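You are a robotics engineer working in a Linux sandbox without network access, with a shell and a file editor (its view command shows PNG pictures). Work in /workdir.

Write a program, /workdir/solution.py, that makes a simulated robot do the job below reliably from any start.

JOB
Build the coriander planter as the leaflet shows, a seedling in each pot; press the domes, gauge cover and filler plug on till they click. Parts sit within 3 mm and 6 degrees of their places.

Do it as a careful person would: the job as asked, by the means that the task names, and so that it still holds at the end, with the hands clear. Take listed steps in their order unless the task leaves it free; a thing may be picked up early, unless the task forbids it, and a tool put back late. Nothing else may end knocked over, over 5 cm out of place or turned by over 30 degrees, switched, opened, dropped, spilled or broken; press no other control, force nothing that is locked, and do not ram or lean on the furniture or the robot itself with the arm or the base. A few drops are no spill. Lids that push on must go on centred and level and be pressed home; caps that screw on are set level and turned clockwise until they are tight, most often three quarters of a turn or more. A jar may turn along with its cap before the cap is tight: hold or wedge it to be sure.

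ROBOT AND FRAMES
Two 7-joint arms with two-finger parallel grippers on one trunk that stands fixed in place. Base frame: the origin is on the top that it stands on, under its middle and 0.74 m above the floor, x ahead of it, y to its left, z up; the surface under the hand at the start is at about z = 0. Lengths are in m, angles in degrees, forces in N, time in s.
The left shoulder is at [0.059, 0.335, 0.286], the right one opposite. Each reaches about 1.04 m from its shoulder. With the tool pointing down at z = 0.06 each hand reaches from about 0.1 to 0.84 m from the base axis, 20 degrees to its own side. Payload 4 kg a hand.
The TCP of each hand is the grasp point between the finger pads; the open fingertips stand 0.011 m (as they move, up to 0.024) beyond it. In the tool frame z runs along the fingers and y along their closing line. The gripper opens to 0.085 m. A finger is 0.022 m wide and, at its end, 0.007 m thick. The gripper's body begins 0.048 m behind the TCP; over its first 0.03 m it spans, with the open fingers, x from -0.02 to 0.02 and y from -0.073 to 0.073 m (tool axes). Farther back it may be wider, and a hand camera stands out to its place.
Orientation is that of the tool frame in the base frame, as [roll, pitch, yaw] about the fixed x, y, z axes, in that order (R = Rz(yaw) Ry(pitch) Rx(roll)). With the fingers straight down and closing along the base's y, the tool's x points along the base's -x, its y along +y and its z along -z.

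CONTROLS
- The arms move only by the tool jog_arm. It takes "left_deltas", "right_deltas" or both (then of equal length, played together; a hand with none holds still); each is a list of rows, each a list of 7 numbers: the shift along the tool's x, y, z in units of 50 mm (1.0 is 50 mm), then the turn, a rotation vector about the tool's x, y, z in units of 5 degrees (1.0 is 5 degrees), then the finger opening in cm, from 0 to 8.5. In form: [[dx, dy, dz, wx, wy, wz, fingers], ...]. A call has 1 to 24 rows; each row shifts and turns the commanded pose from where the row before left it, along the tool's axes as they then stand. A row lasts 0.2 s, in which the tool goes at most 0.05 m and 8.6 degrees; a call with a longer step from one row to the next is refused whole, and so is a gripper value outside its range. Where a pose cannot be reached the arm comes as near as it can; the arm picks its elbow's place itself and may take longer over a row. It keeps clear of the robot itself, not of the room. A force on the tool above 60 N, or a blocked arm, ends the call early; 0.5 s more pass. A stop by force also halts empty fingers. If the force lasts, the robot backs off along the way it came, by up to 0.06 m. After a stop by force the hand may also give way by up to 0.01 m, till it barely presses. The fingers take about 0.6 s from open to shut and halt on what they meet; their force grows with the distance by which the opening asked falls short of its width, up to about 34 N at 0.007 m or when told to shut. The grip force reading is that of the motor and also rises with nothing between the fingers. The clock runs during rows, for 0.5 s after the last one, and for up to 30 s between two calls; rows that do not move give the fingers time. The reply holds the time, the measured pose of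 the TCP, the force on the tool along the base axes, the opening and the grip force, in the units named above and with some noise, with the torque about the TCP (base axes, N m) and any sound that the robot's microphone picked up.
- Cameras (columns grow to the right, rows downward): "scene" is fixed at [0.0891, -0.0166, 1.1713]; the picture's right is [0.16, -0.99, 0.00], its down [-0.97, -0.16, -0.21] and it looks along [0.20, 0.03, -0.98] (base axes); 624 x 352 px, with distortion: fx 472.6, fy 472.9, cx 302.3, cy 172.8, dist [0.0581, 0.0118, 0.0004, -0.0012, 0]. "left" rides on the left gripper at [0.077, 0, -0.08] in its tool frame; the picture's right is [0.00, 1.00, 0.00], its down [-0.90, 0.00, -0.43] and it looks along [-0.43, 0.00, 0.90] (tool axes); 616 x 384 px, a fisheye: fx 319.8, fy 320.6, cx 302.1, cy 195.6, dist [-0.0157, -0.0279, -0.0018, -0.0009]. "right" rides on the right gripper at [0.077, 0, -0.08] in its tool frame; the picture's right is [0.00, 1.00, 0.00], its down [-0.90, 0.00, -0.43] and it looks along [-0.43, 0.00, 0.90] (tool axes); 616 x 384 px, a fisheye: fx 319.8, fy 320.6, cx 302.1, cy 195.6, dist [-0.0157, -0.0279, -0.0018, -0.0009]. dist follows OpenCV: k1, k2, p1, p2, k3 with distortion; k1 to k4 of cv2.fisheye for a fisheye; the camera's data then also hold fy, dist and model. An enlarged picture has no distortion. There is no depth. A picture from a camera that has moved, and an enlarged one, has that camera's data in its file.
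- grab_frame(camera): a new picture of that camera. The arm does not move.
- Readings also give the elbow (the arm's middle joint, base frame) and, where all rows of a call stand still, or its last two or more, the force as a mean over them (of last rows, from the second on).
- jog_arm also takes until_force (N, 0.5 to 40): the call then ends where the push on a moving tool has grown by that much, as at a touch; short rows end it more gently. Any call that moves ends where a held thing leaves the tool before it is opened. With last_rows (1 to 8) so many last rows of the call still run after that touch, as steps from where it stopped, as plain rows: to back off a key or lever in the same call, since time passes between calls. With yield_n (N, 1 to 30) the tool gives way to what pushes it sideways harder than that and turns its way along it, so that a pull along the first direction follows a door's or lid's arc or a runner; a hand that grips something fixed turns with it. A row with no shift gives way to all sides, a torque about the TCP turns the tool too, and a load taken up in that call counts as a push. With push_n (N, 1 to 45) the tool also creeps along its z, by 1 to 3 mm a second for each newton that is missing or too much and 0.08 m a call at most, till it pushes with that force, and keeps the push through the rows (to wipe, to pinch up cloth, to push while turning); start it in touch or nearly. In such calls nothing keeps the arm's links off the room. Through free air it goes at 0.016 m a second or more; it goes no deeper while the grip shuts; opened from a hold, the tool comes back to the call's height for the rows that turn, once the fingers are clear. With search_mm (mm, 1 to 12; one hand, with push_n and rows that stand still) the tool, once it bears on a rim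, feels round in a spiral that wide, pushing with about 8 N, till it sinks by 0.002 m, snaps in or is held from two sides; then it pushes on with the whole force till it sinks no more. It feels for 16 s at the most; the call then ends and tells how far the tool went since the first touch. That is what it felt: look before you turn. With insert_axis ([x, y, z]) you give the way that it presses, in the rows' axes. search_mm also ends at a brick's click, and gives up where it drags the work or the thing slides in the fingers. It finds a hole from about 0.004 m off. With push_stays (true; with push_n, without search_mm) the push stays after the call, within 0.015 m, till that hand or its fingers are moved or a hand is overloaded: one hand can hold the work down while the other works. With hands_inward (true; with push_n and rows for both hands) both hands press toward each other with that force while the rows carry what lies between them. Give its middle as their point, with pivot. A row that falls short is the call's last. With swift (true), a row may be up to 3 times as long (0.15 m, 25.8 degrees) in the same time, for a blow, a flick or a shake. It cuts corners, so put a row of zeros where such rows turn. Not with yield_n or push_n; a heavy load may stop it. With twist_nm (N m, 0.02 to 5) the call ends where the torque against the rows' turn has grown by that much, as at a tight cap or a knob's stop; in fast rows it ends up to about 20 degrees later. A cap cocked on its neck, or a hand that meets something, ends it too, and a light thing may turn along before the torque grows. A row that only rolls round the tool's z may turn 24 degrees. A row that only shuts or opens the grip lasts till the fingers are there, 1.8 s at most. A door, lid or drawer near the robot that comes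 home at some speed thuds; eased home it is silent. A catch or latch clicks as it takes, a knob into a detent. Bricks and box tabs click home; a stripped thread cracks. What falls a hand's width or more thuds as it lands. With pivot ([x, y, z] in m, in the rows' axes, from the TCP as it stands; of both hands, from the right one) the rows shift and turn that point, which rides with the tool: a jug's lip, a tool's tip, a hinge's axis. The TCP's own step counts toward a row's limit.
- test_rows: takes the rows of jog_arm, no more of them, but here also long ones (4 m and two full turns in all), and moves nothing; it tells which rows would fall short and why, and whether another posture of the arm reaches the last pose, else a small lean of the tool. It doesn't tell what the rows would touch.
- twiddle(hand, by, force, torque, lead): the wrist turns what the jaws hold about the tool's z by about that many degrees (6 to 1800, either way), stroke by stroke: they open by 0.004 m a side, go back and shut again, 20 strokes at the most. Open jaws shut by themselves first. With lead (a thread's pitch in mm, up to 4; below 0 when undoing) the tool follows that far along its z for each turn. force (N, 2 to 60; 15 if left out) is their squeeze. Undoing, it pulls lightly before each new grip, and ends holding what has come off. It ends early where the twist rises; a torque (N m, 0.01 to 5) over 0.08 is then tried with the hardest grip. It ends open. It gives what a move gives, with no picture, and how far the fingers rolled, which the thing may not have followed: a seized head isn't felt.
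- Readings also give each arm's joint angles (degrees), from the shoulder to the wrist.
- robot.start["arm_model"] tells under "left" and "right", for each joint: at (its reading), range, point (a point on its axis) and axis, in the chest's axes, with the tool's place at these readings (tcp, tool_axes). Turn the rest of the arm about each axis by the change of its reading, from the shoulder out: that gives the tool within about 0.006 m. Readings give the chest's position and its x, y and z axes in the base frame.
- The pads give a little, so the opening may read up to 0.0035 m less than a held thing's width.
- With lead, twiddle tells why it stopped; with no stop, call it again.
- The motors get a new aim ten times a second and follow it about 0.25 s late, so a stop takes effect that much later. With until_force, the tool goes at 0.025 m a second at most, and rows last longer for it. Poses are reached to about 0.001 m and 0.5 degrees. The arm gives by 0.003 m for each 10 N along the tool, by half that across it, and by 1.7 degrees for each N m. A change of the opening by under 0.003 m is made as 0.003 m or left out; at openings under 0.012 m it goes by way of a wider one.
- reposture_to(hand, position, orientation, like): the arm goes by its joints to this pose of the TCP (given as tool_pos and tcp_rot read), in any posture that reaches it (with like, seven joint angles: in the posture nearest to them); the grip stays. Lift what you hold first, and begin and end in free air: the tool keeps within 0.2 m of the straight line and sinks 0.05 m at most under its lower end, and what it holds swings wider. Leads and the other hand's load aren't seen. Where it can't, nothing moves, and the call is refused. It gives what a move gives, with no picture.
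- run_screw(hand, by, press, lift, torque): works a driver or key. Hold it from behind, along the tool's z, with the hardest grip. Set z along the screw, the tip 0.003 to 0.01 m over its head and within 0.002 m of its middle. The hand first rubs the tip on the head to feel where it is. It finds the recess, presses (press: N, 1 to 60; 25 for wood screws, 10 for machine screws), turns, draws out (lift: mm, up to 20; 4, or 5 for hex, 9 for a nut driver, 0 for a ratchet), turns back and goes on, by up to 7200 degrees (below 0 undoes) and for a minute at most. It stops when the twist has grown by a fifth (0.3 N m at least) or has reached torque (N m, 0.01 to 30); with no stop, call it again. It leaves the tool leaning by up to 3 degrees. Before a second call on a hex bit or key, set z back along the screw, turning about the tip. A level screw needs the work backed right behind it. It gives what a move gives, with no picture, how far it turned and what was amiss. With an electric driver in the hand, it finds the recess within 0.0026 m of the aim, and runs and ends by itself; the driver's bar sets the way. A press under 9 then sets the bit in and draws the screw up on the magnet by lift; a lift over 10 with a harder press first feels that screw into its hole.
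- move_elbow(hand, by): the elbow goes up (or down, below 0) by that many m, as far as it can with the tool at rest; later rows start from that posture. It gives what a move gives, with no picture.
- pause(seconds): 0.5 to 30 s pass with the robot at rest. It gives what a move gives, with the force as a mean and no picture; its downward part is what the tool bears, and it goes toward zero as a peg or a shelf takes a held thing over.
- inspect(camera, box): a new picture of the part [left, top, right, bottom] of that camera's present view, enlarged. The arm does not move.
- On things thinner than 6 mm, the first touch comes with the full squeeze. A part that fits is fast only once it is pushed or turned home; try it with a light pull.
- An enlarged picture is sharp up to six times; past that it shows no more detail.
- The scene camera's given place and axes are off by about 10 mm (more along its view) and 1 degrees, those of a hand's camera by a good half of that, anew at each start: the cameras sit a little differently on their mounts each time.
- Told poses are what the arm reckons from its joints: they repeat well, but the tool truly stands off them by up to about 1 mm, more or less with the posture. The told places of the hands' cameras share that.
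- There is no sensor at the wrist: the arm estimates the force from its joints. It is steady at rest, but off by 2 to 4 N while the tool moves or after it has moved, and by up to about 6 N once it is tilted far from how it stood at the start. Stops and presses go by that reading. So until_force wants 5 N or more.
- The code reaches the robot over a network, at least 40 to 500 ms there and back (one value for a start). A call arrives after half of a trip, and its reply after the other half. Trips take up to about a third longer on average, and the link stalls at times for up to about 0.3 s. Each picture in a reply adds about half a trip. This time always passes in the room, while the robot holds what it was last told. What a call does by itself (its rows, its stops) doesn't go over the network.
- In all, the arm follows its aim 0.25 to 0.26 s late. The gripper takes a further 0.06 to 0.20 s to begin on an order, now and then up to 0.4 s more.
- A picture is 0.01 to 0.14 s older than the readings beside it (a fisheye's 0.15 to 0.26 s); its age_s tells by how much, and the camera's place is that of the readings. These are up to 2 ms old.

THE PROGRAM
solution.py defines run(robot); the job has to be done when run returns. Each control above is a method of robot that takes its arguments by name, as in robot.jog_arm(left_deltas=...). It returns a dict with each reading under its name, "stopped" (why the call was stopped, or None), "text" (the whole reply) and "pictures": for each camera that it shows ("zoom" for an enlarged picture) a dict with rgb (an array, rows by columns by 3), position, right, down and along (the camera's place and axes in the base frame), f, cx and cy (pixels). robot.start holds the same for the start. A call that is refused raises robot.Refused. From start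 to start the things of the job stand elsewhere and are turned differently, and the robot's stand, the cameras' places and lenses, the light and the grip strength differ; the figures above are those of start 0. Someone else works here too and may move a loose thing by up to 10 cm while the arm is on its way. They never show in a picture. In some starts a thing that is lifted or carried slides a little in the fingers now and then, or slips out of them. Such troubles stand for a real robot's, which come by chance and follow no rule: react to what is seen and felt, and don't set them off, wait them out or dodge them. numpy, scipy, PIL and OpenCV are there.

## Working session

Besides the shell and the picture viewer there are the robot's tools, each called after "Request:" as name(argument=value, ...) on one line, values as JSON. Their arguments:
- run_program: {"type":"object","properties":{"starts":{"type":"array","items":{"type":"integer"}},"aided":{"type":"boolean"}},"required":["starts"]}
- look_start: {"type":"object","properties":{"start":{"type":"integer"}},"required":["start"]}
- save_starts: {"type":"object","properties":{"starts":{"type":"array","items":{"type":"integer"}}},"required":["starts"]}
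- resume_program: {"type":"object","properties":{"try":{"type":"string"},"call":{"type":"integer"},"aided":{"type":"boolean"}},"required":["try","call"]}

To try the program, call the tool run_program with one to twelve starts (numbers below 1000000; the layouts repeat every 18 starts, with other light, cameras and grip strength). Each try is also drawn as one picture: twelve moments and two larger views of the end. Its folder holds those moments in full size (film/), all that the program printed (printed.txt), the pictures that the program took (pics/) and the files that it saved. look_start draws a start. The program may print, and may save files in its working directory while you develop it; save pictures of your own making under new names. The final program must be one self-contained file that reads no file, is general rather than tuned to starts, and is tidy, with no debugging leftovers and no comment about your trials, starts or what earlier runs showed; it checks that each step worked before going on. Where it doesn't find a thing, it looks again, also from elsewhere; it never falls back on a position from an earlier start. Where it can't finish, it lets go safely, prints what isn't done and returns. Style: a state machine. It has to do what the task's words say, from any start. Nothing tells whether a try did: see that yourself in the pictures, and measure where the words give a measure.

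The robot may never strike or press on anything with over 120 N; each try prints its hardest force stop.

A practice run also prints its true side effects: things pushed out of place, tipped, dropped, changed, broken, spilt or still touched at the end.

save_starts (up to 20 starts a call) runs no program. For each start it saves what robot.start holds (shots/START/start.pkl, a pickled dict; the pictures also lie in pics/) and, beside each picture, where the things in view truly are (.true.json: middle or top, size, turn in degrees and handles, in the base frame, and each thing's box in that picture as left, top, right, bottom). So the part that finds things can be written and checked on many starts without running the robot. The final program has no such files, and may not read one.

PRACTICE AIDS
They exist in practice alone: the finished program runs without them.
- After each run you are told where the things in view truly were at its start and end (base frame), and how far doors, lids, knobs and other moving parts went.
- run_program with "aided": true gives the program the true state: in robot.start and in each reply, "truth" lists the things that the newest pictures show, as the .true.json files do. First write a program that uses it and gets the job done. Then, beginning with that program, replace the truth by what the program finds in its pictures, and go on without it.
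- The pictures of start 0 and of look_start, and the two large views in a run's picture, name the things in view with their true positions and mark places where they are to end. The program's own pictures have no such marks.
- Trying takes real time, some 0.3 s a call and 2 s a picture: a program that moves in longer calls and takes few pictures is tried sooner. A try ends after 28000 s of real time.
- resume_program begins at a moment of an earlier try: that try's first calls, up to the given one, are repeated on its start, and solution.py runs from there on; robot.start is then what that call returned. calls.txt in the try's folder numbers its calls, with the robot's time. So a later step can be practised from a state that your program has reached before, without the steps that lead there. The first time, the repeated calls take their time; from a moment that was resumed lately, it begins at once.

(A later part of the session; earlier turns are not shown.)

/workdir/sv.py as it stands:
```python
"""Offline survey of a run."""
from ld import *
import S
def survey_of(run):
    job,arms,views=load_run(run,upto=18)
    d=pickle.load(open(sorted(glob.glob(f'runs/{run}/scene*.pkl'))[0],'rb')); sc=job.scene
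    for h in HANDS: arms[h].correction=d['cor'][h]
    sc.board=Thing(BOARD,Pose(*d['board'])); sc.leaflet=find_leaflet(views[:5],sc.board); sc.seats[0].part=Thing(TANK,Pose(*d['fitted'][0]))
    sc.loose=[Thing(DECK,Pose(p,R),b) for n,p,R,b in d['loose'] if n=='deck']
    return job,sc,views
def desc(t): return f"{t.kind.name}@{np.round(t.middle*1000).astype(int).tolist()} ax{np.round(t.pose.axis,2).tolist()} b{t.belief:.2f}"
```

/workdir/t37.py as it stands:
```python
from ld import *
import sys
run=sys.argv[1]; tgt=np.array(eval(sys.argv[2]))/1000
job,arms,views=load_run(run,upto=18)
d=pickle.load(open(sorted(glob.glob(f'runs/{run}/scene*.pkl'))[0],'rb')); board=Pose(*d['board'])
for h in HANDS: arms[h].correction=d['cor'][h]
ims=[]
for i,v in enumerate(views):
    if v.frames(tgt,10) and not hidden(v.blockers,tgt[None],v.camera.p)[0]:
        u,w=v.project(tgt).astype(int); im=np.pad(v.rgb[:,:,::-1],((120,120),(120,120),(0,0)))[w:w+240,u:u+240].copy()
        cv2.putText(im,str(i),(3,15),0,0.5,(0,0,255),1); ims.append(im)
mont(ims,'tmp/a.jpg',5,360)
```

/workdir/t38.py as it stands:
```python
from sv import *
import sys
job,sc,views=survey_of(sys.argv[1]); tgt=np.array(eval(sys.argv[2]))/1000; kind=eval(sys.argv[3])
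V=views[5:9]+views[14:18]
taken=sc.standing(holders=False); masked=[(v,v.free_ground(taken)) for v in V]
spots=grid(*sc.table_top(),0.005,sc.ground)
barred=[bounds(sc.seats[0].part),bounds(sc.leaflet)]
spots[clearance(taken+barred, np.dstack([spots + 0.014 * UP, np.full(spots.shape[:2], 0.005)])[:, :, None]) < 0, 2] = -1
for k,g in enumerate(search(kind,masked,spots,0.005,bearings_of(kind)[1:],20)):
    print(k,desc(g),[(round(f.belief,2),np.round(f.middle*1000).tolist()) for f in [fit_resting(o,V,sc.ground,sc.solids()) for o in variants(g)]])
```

View /workdir/tmp/a.jpg

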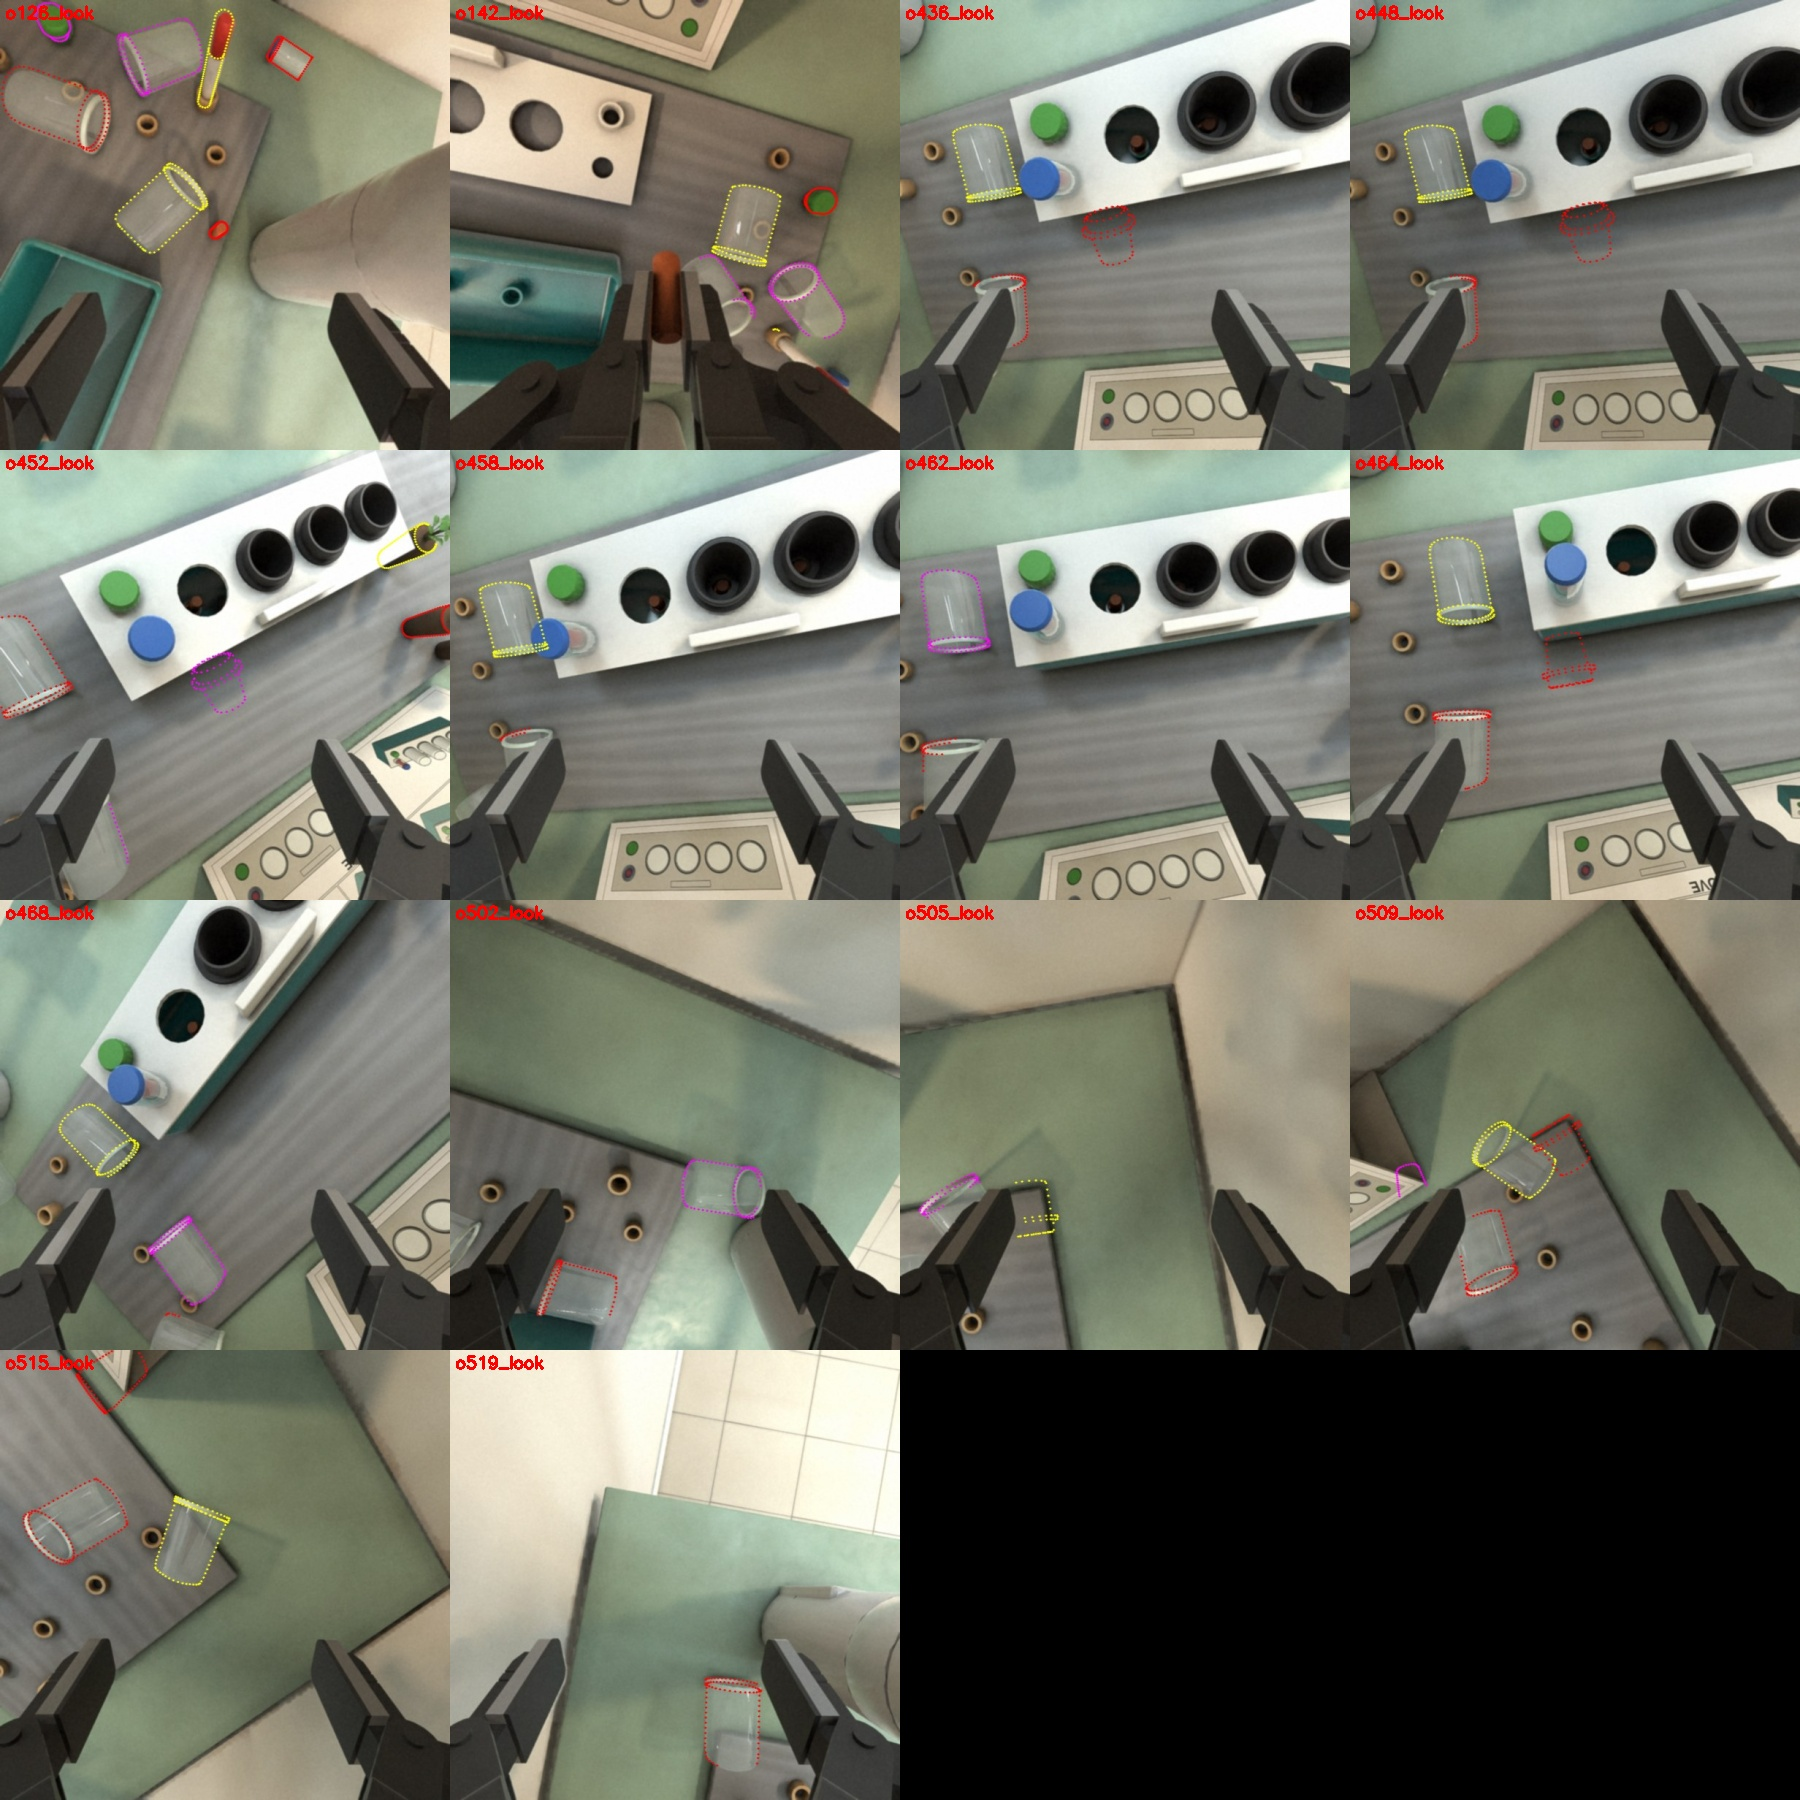

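```bash
cd /workdir && export OMP_NUM_THREADS=1 && for r in 62 68; do sed -n '/board@/,/CHOOSE/p' runs/021_start$r/log.txt | grep "dome\|pot" | cut -c1-70; echo; done; timeout 100 python3 t37.py 021_start68 134,392,23; cp tmp/a.jpg tmp/b.jpg; grep -o "plant pot middle [^t]*" runs/020_start65/*.txt | head -4;  sed -n '/board@/,/CHOOSE/p' runs/020_start65/log.txt | grep "pot" | cut -c1-70; grep "held pot" runs/020_start65/log.txt | cut -c1-90; timeout 200 python3 t38.py 021_start68 134,392,23 POT | cut -c1-140 | head -8
```

```text
  dome@[216, -319, 36] ax[0.39, 0.92, 0.01] b0.91
  dome@[342, -374, 37] ax[1.0, 0.06, -0.0] b0.85
  dome@[519, -629, 27] ax[-0.98, -0.22, -0.03] b0.82
  dome@[278, -482, 37] ax[-0.62, -0.79, -0.02] b0.81
  pot@[149, 184, 37] ax[-0.0, -0.0, 1.0] b0.93
  pot@[473, 186, 37] ax[0.0, -0.0, 1.0] b0.88
  pot@[343, 259, 37] ax[-0.0, 0.0, 1.0] b0.87
  pot@[82, -33, 25] ax[-0.97, 0.14, 0.22] b0.71

  dome@[165, -402, 34] ax[0.98, 0.11, 0.14] b0.96
  dome@[514, -339, 37] ax[-0.87, -0.5, -0.0] b0.84
  dome@[446, -255, 38] ax[0.98, -0.18, -0.01] b0.81
  pot@[194, 255, 37] ax[0.0, 0.0, 1.0] b0.94
  pot@[399, 364, 37] ax[0.0, 0.0, 1.0] b0.86
  pot@[524, 396, 37] ax[0.0, -0.0, 1.0] b0.81

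  pot@[400, 275, 37] ax[-0.0, -0.0, 1.0] b0.82
  pot@[277, 283, 38] ax[0.0, 0.0, 1.0] b0.73
  pot@[516, 429, 37] ax[0.0, -0.0, 1.0] b0.68
[ 594.8 c314 cpu121]     held pot@[516, 428, 38] ax[-0.0, 0.0, 1.0] b0.91 gap 42.5 w 46.7 
[ 630.2 c335 cpu128]     held pot@[401, 275, 37] ax[0.0, -0.0, 1.0] b0.82 gap 43.6 w 46.7 
[ 671.2 c357 cpu135]     held pot@[276, 285, 37] ax[0.0, 0.0, 1.0] b0.94 gap 43.9 w 46.7 o
[ 870.9 c460 cpu188]     held pot@[146, 197, 22] ax[-0.91, 0.34, 0.24] b0.69 gap 47.2 w 51
[ 902.1 c477 cpu193]     held pot@[442, -20, 34] ax[-0.39, 0.89, 0.24] b0.88 gap 51.8 w 56
[ 939.5 c495 cpu199]     held pot@[452, 181, 37] ax[-0.0, 0.0, 1.0] b0.88 gap 43.6 w 46.7 
0 pot@[528, 399, 35] ax[-0.69, -0.69, 0.22] b0.00 [(np.float64(0.41), [530.0, 398.0, 31.0]), (np.float64(0.31), [527.0, 398.0, 34.0])]
1 pot@[398, 364, 35] ax[0.25, 0.94, 0.22] b0.00 [(np.float64(0.32), [399.0, 364.0, 37.0]), (np.float64(0.33), [395.0, 365.0, 40.0])]
2 pot@[193, 259, 35] ax[-0.49, -0.84, 0.22] b0.00 [(np.float64(0.39), [196.0, 260.0, 37.0]), (np.float64(0.35), [194.0, 256.0, 37.0])]
3 pot@[133, 389, 23] ax[0.84, -0.49, 0.22] b0.00 [(np.float64(0.37), [132.0, 391.0, 23.0]), (np.float64(0.26), [133.0, 386.0, 26.0])]
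4 pot@[413, 459, 23] ax[-0.49, -0.84, 0.22] b0.00 [(np.float64(0.28), [412.0, 462.0, 24.0]), (np.float64(0.21), [412.0, 458.0, 24.0])]
5 pot@[443, 214, 35] ax[-0.25, -0.94, 0.22] b0.00 [(np.float64(0.33), [441.0, 215.0, 38.0]), (np.float64(0.25), [442.0, 213.0, 36.0])]
6 pot@[513, 254, 35] ax[-0.25, 0.94, 0.22] b0.00 [(np.float64(0.22), [511.0, 254.0, 36.0]), (np.float64(0.3), [509.0, 254.0, 36.0])]
7 pot@[343, 219, 35] ax[0.25, -0.94, 0.22] b0.00 [(np.float64(0.27), [344.0, 219.0, 36.0]), (np.float64(0.3), [345.0, 217.0, 36.0])]
```

View /workdir/tmp/b.jpg

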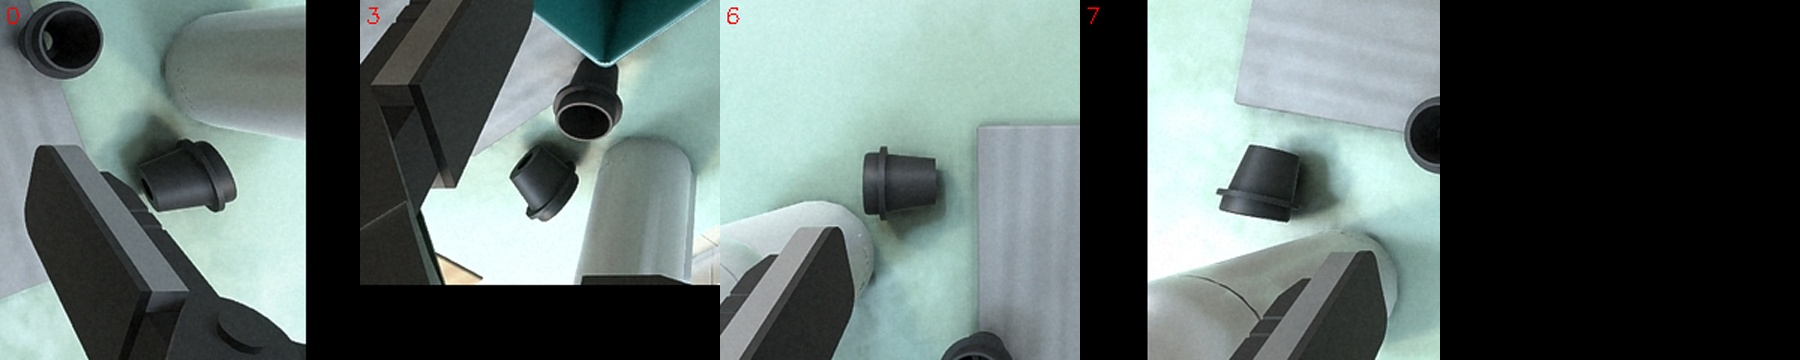

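```bash
cd /workdir && wc -l src/*.py && cat src/a_geom.py src/c_shapes.py src/d_kinds.py
```

```text
  112 src/a_geom.py
   92 src/b_kin.py
  118 src/c_shapes.py
  224 src/d_kinds.py
  276 src/e_vision.py
  180 src/e_x_find.py
  398 src/f_arm.py
  150 src/g_grasp.py
  420 src/h_job.py
 1970 total
"""Builds the coriander planter of the leaflet with two arms and their hand cameras."""
from contextlib import suppress
from dataclasses import dataclass, replace
from enum import Enum
from functools import lru_cache

import cv2
import numpy as np
from scipy.spatial.transform import Rotation

HANDS = ("left", "right")
EX, EY, UP = np.eye(3)
MM = 0.001


class Setback(Exception):
    """A step did not go as planned."""


# ---------------------------------------------------------------- geometry

def unit(v):
    v = np.asarray(v, float)
    return v / np.maximum(np.linalg.norm(v, axis=-1, keepdims=True), 1e-12)


def turn(axis, degrees):
    """Rotation matrices about one axis, for one angle or an array of them."""
    x, y, z = axis
    k = np.array([[0, -z, y], [z, 0, -x], [-y, x, 0]])
    a = np.radians(degrees)[..., None, None]
    return np.eye(3) + np.sin(a) * k + (1 - np.cos(a)) * (k @ k)


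def from_rotvec(w):
    return Rotation.from_rotvec(w).as_matrix()


def to_rotvec(R):
    return Rotation.from_matrix(R).as_rotvec()


def angle_between(a, b):
    return float(np.degrees(np.arccos(np.clip(unit(a) @ unit(b), -1, 1))))


def heading(degrees):
    a = np.radians(degrees)
    return np.stack([np.cos(a), np.sin(a), 0 * a], -1)


def heading_of(v):
    return float(np.degrees(np.arctan2(v[1], v[0])))


def righting(a, b):
    """The least rotation that takes one direction to another."""
    return from_rotvec(unit(np.cross(a, b)) * np.radians(angle_between(a, b)))


def frame_about(axis):
    """A rotation whose third column is the axis."""
    x = unit(np.cross(EY if abs(axis[1]) < 0.9 else EX, axis))
    return np.stack([x, np.cross(axis, x), axis], 1)


def tool_down(yaw):
    """Fingers straight down; the camera, which rides on the tool's +x, looks toward the heading."""
    return turn(UP, yaw) @ np.diag([-1.0, 1.0, -1.0])


@dataclass
class Pose:
    p: np.ndarray
    R: np.ndarray

    def __matmul__(self, other):
        R = self.R @ other.R
        return Pose(self.p + self.R @ other.p, 1.5 * R - 0.5 * R @ R.T @ R)  # squared up, lest rounding errors grow

    def inverse(self):
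        return Pose(-self.R.T @ self.p, self.R.T)

    def apply(self, points):
        return np.asarray(points, float) @ self.R.T + self.p

    def local(self, points):
        return (np.asarray(points, float) - self.p) @ self.R

    def shifted(self, by):
        return Pose(self.p + by, self.R)

    def nudged(self, step):
        """Moved by a shift and a rotation vector, both in its own axes."""
        return self @ Pose(np.asarray(step[:3], float), from_rotvec(step[3:6]))

    @property
    def axis(self):
        return self.R[:, 2]


def apart(a, b):
    """The distance and the angle in degrees between two poses."""
    return np.linalg.norm(a.p - b.p), np.degrees(np.arccos(np.clip(((a.R * b.R).sum() - 1) / 2, -1, 1)))


def between(a, b, step, degrees):
    """Poses from a (left out) to b on a straight line, no farther apart than step and degrees."""
    w = to_rotvec(a.R.T @ b.R)
    n = int(max(1, np.ceil(np.linalg.norm(b.p - a.p) / step), np.ceil(np.degrees(np.linalg.norm(w)) / degrees)))
    return [Pose(a.p + (b.p - a.p) * i / n, a.R @ from_rotvec(w * i / n)) for i in range(1, n + 1)]



# ---------------------------------------------------------------- solids

@dataclass
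class Solid:
    """A box (radius 0) or a cylinder about its z (no half sizes in x and y)."""
    pose: Pose
    half: np.ndarray
    radius: float = 0.0

    def moved(self, pose):
        return Solid(pose @ self.pose, self.half, self.radius)

    def grown(self, by):
        return Solid(self.pose, self.half + by * (UP if self.radius else np.ones(3)), self.radius and self.radius + by)

    def distance(self, points):
        q = np.abs(self.pose.local(points)) - self.half
        across = np.hypot(*np.maximum(q[:, :2], 0).T) + np.minimum(q[:, :2].max(1), 0) - self.radius
        return np.hypot(np.maximum(across, 0), np.maximum(q[:, 2], 0)) + np.minimum(np.maximum(across, q[:, 2]), 0)

    def hides(self, points, eye):
        """Which of the points it hides from the eye."""
        a = self.pose.local(points)
        d = self.pose.local(eye) - a + 1e-12
        bound = np.sign(d) * (self.half + self.radius * (EX + EY))
        enter, leave = ((-bound - a) / d).max(1), ((bound - a) / d).min(1)
        if self.radius:
            dd, ad, aa = ((u[:, :2] * v[:, :2]).sum(1) for u, v in ((d, d), (a, d), (a, a)))
            root = np.sqrt(np.maximum(ad ** 2 - dd * (aa - self.radius ** 2), 0))
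            enter, leave = np.maximum(enter, (-ad - root) / dd), np.minimum(leave, (-ad + root) / dd)
        return np.minimum(leave, 1) > np.maximum(enter, 0)


def box(x, y, z):
    """A box from its three spans in mm."""
    spans = np.array([x, y, z]) * MM
    return Solid(Pose(spans.mean(1), np.eye(3)), np.abs(np.diff(spans)[:, 0]) / 2)


def rod(a, b, radius):
    a, b = np.asarray(a, float), np.asarray(b, float)
    return Solid(Pose((a + b) / 2, frame_about(unit(b - a))), UP * np.linalg.norm(b - a) / 2, radius)


def peg(x, y, z, radius):
    """An upright cylinder, in mm."""
    return rod(np.array([x, y, z[0]]) * MM, np.array([x, y, z[1]]) * MM, radius * MM)


def clearance(solids, balls, limit=0.05):
    """Least room between the solids and each stack of balls (x, y, z, radius), up to the limit."""
    flat = balls.reshape(-1, 4)
    centres, radii = np.ascontiguousarray(flat[:, :3]), flat[:, 3]
    squares, room = (centres ** 2).sum(1), np.full(len(flat), limit)
    for solid in solids:
        p, reach = solid.pose.p, np.linalg.norm(solid.half) + solid.radius + limit
        near = np.flatnonzero(squares - 2 * (centres @ p) + p @ p < (reach + radii) ** 2)
        if len(near):
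            room[near] = np.minimum(room[near], solid.distance(centres[near]) - radii[near])
    return room.reshape(balls.shape[:-1]).min(-1)


def hidden(solids, points, eye):
    return np.any([np.zeros(len(points), bool)] + [solid.hides(points, eye) for solid in solids], 0)


def carried(balls, p, R):
    """Balls given in a frame, for one pose of that frame or a stack."""
    centres = balls[:, :3] @ np.swapaxes(R, -1, -2) + p[..., None, :]
    return np.concatenate([centres, np.broadcast_to(balls[:, 3:], centres.shape[:-1] + (1,))], -1)


def filled(solid, most=0.02):
    """Balls that fill a solid; flat ones are filled with balls no farther apart than the given spacing."""
    size = solid.half + solid.radius * (EX + EY)
    r = size.min()
    if solid.radius > r:
        centres = [(solid.radius - r) * heading(a) for a in range(0, 360, 30)]
    else:
        counts = np.ceil(2 * (size - r) / max(1.5 * r, most)).astype(int) + 1
        centres = np.stack(np.meshgrid(*[np.linspace(r - s, s - r, n) for s, n in zip(size, counts)]), -1).reshape(-1, 3)
    return np.c_[solid.pose.apply(centres), np.full(len(centres), r)]


# ---------------------------------------------------------------- the hand

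def fingertip(gap):
    """How far the fingertips stand beyond the TCP."""
    return np.sqrt(0.0575 ** 2 - (gap / 2 - 0.0055) ** 2) - 0.033


def finger_solids(gap):
    g, tip = gap / MM / 2, fingertip(gap) / MM
    low = (58 + g / 7, -61 - g * g / 75)
    links = [((g + 3.75, tip - 3.75), (g + 3.75, tip - 34), 3.75, 11), ((g + 8, tip - 13), (g + 8, tip - 40), 6, 11),
             ((g + 7, tip - 44), (g + 25.5, tip - 48.5), 6.5, 14), ((g + 25.5, tip - 48.5), low, 6.5, 14),
             ((13, -75), (g + 7, tip - 44), 6.5, 19.5), (low, (31, -81), 7, 14)]
    solids = []
    for side in (1, -1):
        for a, b, thick, wide in links:
            a, b = (np.array([0, side * y, z]) * MM for y, z in (a, b))
            along = unit(b - a)
            half = np.array([wide * MM, thick * MM, np.linalg.norm(b - a) / 2 + thick * MM])
            solids.append(Solid(Pose((a + b) / 2, np.stack([EX, np.cross(along, EX), along], 1)), half))
    return solids + [box((-20, 20), (-24, 24), (-78, -48))]


PALM = np.array([(0, -20, -88, 24), (0, 20, -88, 24), (-16, 0, -88, 22), (16, 0, -88, 22), (0, 0, -118, 42), (0, 0, -150, 42),
                 (0, 0, -185, 42), (-38, 0, -94, 22), (-38, 0, -110, 22), (81, 0, -98, 24), (55, 0, -115, 20),
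                 (56, -24, -151, 27), (56, 0, -151, 27), (56, 24, -151, 27)]) * MM


@lru_cache(maxsize=None)
def hand_balls(gap):
    corners = [(x, side * (gap / 2 + y), fingertip(gap), 0) for x in (-0.011, 0.011) for y in (0, 0.0075) for side in (1, -1)]
    return np.vstack([filled(solid, 0.008 if solid.half[1] < 0.005 else 0.016) for solid in finger_solids(gap)] + [corners, PALM])


# ---------------------------------------------------------------- the things of the job

def circle(x, y, z, radius, count=72):
    """Points of a level circle, from mm."""
    return (np.array([x, y, z]) + radius * heading(np.arange(count) * 360 / count)) * MM


def corners(solid):
    return solid.pose.apply(np.stack(np.meshgrid(*[(-h, h) for h in solid.half]), -1).reshape(-1, 3))


@dataclass
class Piece:
    """A convex piece whose outline shows in pictures; or an opening, of which one side or both show."""
    points: np.ndarray
    colour: str = ""
    opening: bool = False
    side: int = 0


@dataclass(eq=False)
class Kind:
    """A shape in its own frame: the origin is the middle of its foot and z is its axis."""
    name: str
    pieces: list
    solids: list
    opaque: list
    skin: np.ndarray = None

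    def __post_init__(self):
        self.round = self.skin is not None
        self.height = max(piece.points[:, 2].max() for piece in self.pieces)
        self.balls = np.vstack([filled(solid) for solid in self.solids])

    def squeezed(self, ratio):
        """The shape as it looks in a grip that narrows it along its y."""
        pieces = [replace(piece, points=piece.points * (1, ratio, 1)) for piece in self.pieces]
        return replace(self, pieces=pieces, opaque=[replace(solid, radius=solid.radius * ratio) for solid in self.opaque])


def lathed(name, profiles, openings=(), clear=(), extra=()):
    """A round part, from the (height, radius) profile in mm of each of its coloured pieces."""
    pieces = [Piece(np.vstack([circle(0, 0, h, r) for h, r in profile]), colour) for colour, profile in profiles]
    pieces += [Piece(circle(0, 0, h, r), opening=True) for h, r in openings]
    solids = [peg(0, 0, (profile[0][0], profile[-1][0]), max(r for _, r in profile)) for _, profile in profiles]
    opaque = [peg(0, 0, (h0 + 0.3, h1 - 0.3), min(r0, r1) - 0.3) for i, (_, profile) in enumerate(profiles) if i not in clear
              for (h0, r0), (h1, r1) in zip(profile, profile[1:])]
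    skin = [circle(0, 0, h, r, 24) for _, profile in profiles for a, b in zip(profile, profile[1:])
            for h, r in np.linspace(a, b, int(b[0] - a[0]) // 6 + 2)]
    return Kind(name, pieces, solids + list(extra), opaque + [solid.grown(-0.004) for solid in extra], np.vstack(skin))


WICK = lathed("wick", [("orange", [(0, 5), (1, 6), (35, 6), (36, 5)])])
FLOAT = lathed("float", [("white", [(0, 6), (2, 7.5), (75, 7.5)]), ("red", [(75, 7.5), (107, 7.5), (110, 5.5)])])
PLUG = lathed("filler plug", [("green", [(0, 9), (1, 9.7), (10, 9.7)]), ("green", [(10, 14.7), (21.4, 14.7), (24.3, 12.8)])])
COVER = lathed("gauge cover", [("milky", [(0, 15), (46, 14.6)]), ("blue", [(46, 14.5), (49, 14.5), (52, 12.4)])], clear=[0])
POT = lathed("pot", [("black", [(0, 17.9), (36, 21.8)]), ("black", [(36, 28), (39.2, 28)]),
                     ("black", [(39.2, 23.35), (49.5, 23.35), (51, 22.3)])], openings=[(51, 20.3)])
SEEDLING = lathed("seedling", [("brown", [(0, 12), (3, 13.5), (45, 17.7), (56.5, 17.3)])], openings=[(56.5, 17.3)],
                  extra=[peg(0, 0, (66, 95), 19)])
DOME = lathed("dome", [("milky", [(0, 28.2), (4, 28.2)]), ("milky", [(4, 26.8), (65, 25.9), (72, 24.7), (75.2, 16.5)])], clear=[0, 1])

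# The angle of a lying part's axis from the vertical, and the height of its middle.
LYING = {WICK: (90, 6 * MM), FLOAT: (90, 7.5 * MM), PLUG: (90, 14.5 * MM), COVER: (90, 14.3 * MM),
         POT: (77, 23 * MM), SEEDLING: (84, 15.7 * MM), DOME: (90.5, 26 * MM)}
FLAT_TOPPED = (POT, DOME, COVER, PLUG)
GRIPPED = {POT: POT.squeezed(0.93), SEEDLING: SEEDLING.squeezed(0.95),
           DOME: replace(DOME, pieces=DOME.pieces + [Piece(circle(0, 0, 4, 24.6), opening=True)]).squeezed(0.95)}
STATIONS = (-126, -60, 6, 72)
GAUGE, FILLER = (136, 24), (136, -24)


def make_deck():
    plate, handle, collar = box((-170, 170), (-55, 55), (8, 12)), box((-40, 40), (40, 50), (12, 32)), peg(*GAUGE, (12, 22), 11.5)
    pieces = [Piece(corners(box((-170, 170), (-55, 55), (10.4, 12))), "white"), Piece(corners(handle.grown(-0.0006)), "white")]
    for x, y, r in [(u, 0, 22.65) for u in STATIONS] + [(*FILLER, 10.2)]:
        pieces += [Piece(circle(x, y, z, r), "white", True, side) for z, side in ((12, 1), (10.4, -1))]
    pieces.append(Piece(circle(*GAUGE, 21.8, 8.75), opening=True))
    return Kind("deck", pieces, [plate, handle, collar, box((-164, 164), (-49, 49), (0, 8))], [handle.grown(-0.001)])


def make_tank():
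    def rim(x, y, z):
        return np.vstack([circle(i * (x - 6), j * (y - 6), z, 6, 24) for i in (1, -1) for j in (1, -1)])

    walls = [box((-170, 170), (50 * s, 55 * s), (0, 70)) for s in (1, -1)] + [box((165 * s, 170 * s), (-55, 55), (0, 70)) for s in (1, -1)]
    pieces = [Piece(np.vstack([rim(169.3, 54.3, 0), rim(169.7, 54.7, 66.7)]), "teal")]
    pieces += [Piece(circle(u, 0, 17, r), "white", opening) for u in STATIONS for r, opening in ((7.4, True), (10, False))]
    solids = walls + [box((-165, 165), (-50, 50), (0, 6))] + [peg(u, 0, (6, 17), 10) for u in STATIONS]
    return Kind("tank", pieces, solids, [wall.grown(-0.0015).moved(Pose(-0.0035 * UP, np.eye(3))) for wall in walls])


DECK, TANK = make_deck(), make_tank()
SLAB = box((-170, 170), (-420, 420), (0, 12))
BOARD = Kind("board", [Piece(corners(SLAB), "grey")], [SLAB], [])
LEAN = Pose(np.zeros(3), turn(EY, 30))
LEAFLET = Kind("leaflet", [Piece(corners(box((0, 1), (-210, 210), (0, 300)).moved(LEAN)), "white")],
               [box((-5, 20), (-216, 216), (0, 312)).moved(LEAN), box((-5, 185), (-216, 216), (0, 3))], [])


@dataclass(eq=False)
class Thing:
    """A kind at a pose, how well the pictures bore it out, and whether it hangs part way in a seat."""
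    kind: Kind
    pose: Pose
    belief: float = 0.0
    perched: bool = False

    @property
    def middle(self):
        return self.pose.apply(UP * self.kind.height / 2)

    def solids(self):
        return [solid.moved(self.pose) for solid in self.kind.solids]

    def points(self):
        return self.pose.apply(np.vstack([piece.points[::3] for piece in self.kind.pieces]))


# ---------------------------------------------------------------- the leaflet

@dataclass(eq=False)
class Seat:
    """A part's place on its host, and heights above that place (mm).

    free: the part can move sideways; entry: the fit begins; jam: a part that stops higher is caught on something;
    aim: it is lowered to here, so that it lands if this is below zero and is dropped the rest of the way if not."""
    kind: Kind
    host: "Seat" = None
    place: tuple = (0, 0, 0)
    free: float = 0
    entry: float = 0
    jam: float = 4
    aim: float = -5
    clicks: bool = False
    part: Thing = None

    def pose(self, above=0):
        return self.host.part.pose @ Pose((np.array(self.place) + above * UP) * MM, np.eye(3))


def leaflet_seats():
    """The seats in the order of the leaflet's steps."""
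    tank = Seat(TANK)
    wicks = [Seat(WICK, tank, (u, 0, 6), 11, 11) for u in STATIONS]
    deck = Seat(DECK, tank, (0, 0, 62), 8, 8, 2.2)
    fittings = [Seat(FLOAT, deck, (*GAUGE, -56), 78, 78), Seat(PLUG, deck, (*FILLER, 2), 10, 10, 8.5, clicks=True),
                Seat(COVER, deck, (*GAUGE, 12), 42, 10, 6, clicks=True)]
    pots = [Seat(POT, deck, (u, 0, -24), 36, 36) for u in STATIONS]
    seedlings = [Seat(SEEDLING, pot, (0, 0, 4), 47, 47, 8, 3.5) for pot in pots]
    domes = [Seat(DOME, pot, (0, 0, 39.2), 60, 12, 4.5, clicks=True) for pot in pots]
    return [tank, *wicks, deck, *fittings, *pots, *seedlings, *domes]


# ---------------------------------------------------------------- the workplace

TABLE = box((-2000, 2000), (-2000, 2000), (-100, 0))
POST = [peg(0, 0, (0, 80), 46), box((-117, 68), (-32, 32), (70, 112)), rod((-0.015, 0, 0.11), (-0.165, 0.01, 0.72), 0.025)]
UNSEEN = [box((0, 2000), (-2000, 2000), (0, 130)), box((620, 2000), (-2000, 2000), (0, 280)),
          box((680, 2000), (-2000, 2000), (0, 2000)), box((-2000, 2000), (-2000, -585), (0, 2000))]

# These stand in the board's frame.
WALLS = [box((370, 2000), (-2000, 2000), (0, 2000)), box((-2000, 2000), (-2000, -600), (0, 2000))]
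HOLDERS = [peg(x, -325, (12, 24), 10.5) for x in (-125, -44, 38, 119)] + [peg(-90, -385, (12, 32), 12.5)]
TABLE_TOP = (-0.4, -0.59), (0.36, 0.58)


class Scene:
    """What is known to be on the table."""

    def __init__(self):
        self.board = self.leaflet = None
        self.seats, self.loose, self.mirages = leaflet_seats(), [], []

    def fitted(self):
        return [seat.part for seat in self.seats if seat.part]

    def carrier(self):
        """The part of the planter that takes the next ones: the tank, and later the deck."""
        return [part for part in self.fitted() if not part.kind.round][-1]

    def wanted(self, kind):
        return sum(seat.kind is kind and seat.part is None for seat in self.seats)

    def move_planter(self, by):
        for part in self.fitted():
            part.pose = by @ part.pose

    def table_top(self):
        return [self.board.pose.apply((*corner, 0))[:2] for corner in TABLE_TOP]

    def is_over_planter(self, point):
        return (np.abs(self.carrier().pose.local(point)[:2]) < (0.17, 0.055)).all()

    def on_board(self, solids):
        return [solid.moved(self.board.pose) for solid in solids]

    def walls(self):
        return self.on_board(WALLS) if self.board else UNSEEN

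    def floor(self):
        return [TABLE] + self.on_board([SLAB]) if self.board else []

    def standing(self, without=(), holders=True):
        """The solids of all that stands on the table."""
        if self.board is None:
            return POST + self.walls()
        things = [thing for thing in [self.leaflet] + self.fitted() + self.loose if thing not in without]
        return POST + self.walls() + self.on_board(HOLDERS * holders) + [solid for thing in things for solid in thing.solids()]

    def solids(self, without=()):
        return self.floor() + self.standing(without)

    def ground(self, points):
        """The height of what a part would rest on at each of the points."""
        z = np.zeros(points.shape[:-1])
        for thing in [self.board] + self.fitted() + self.loose:
            if not thing.kind.round:
                local = thing.pose.local(points)
                inside = (np.abs(local[..., :2]) < thing.kind.pieces[0].points.max(0)[:2]).all(-1)
                z[inside] = thing.pose.p[2] + (0.006 if thing.kind is TANK else 0.012)
        return z
```

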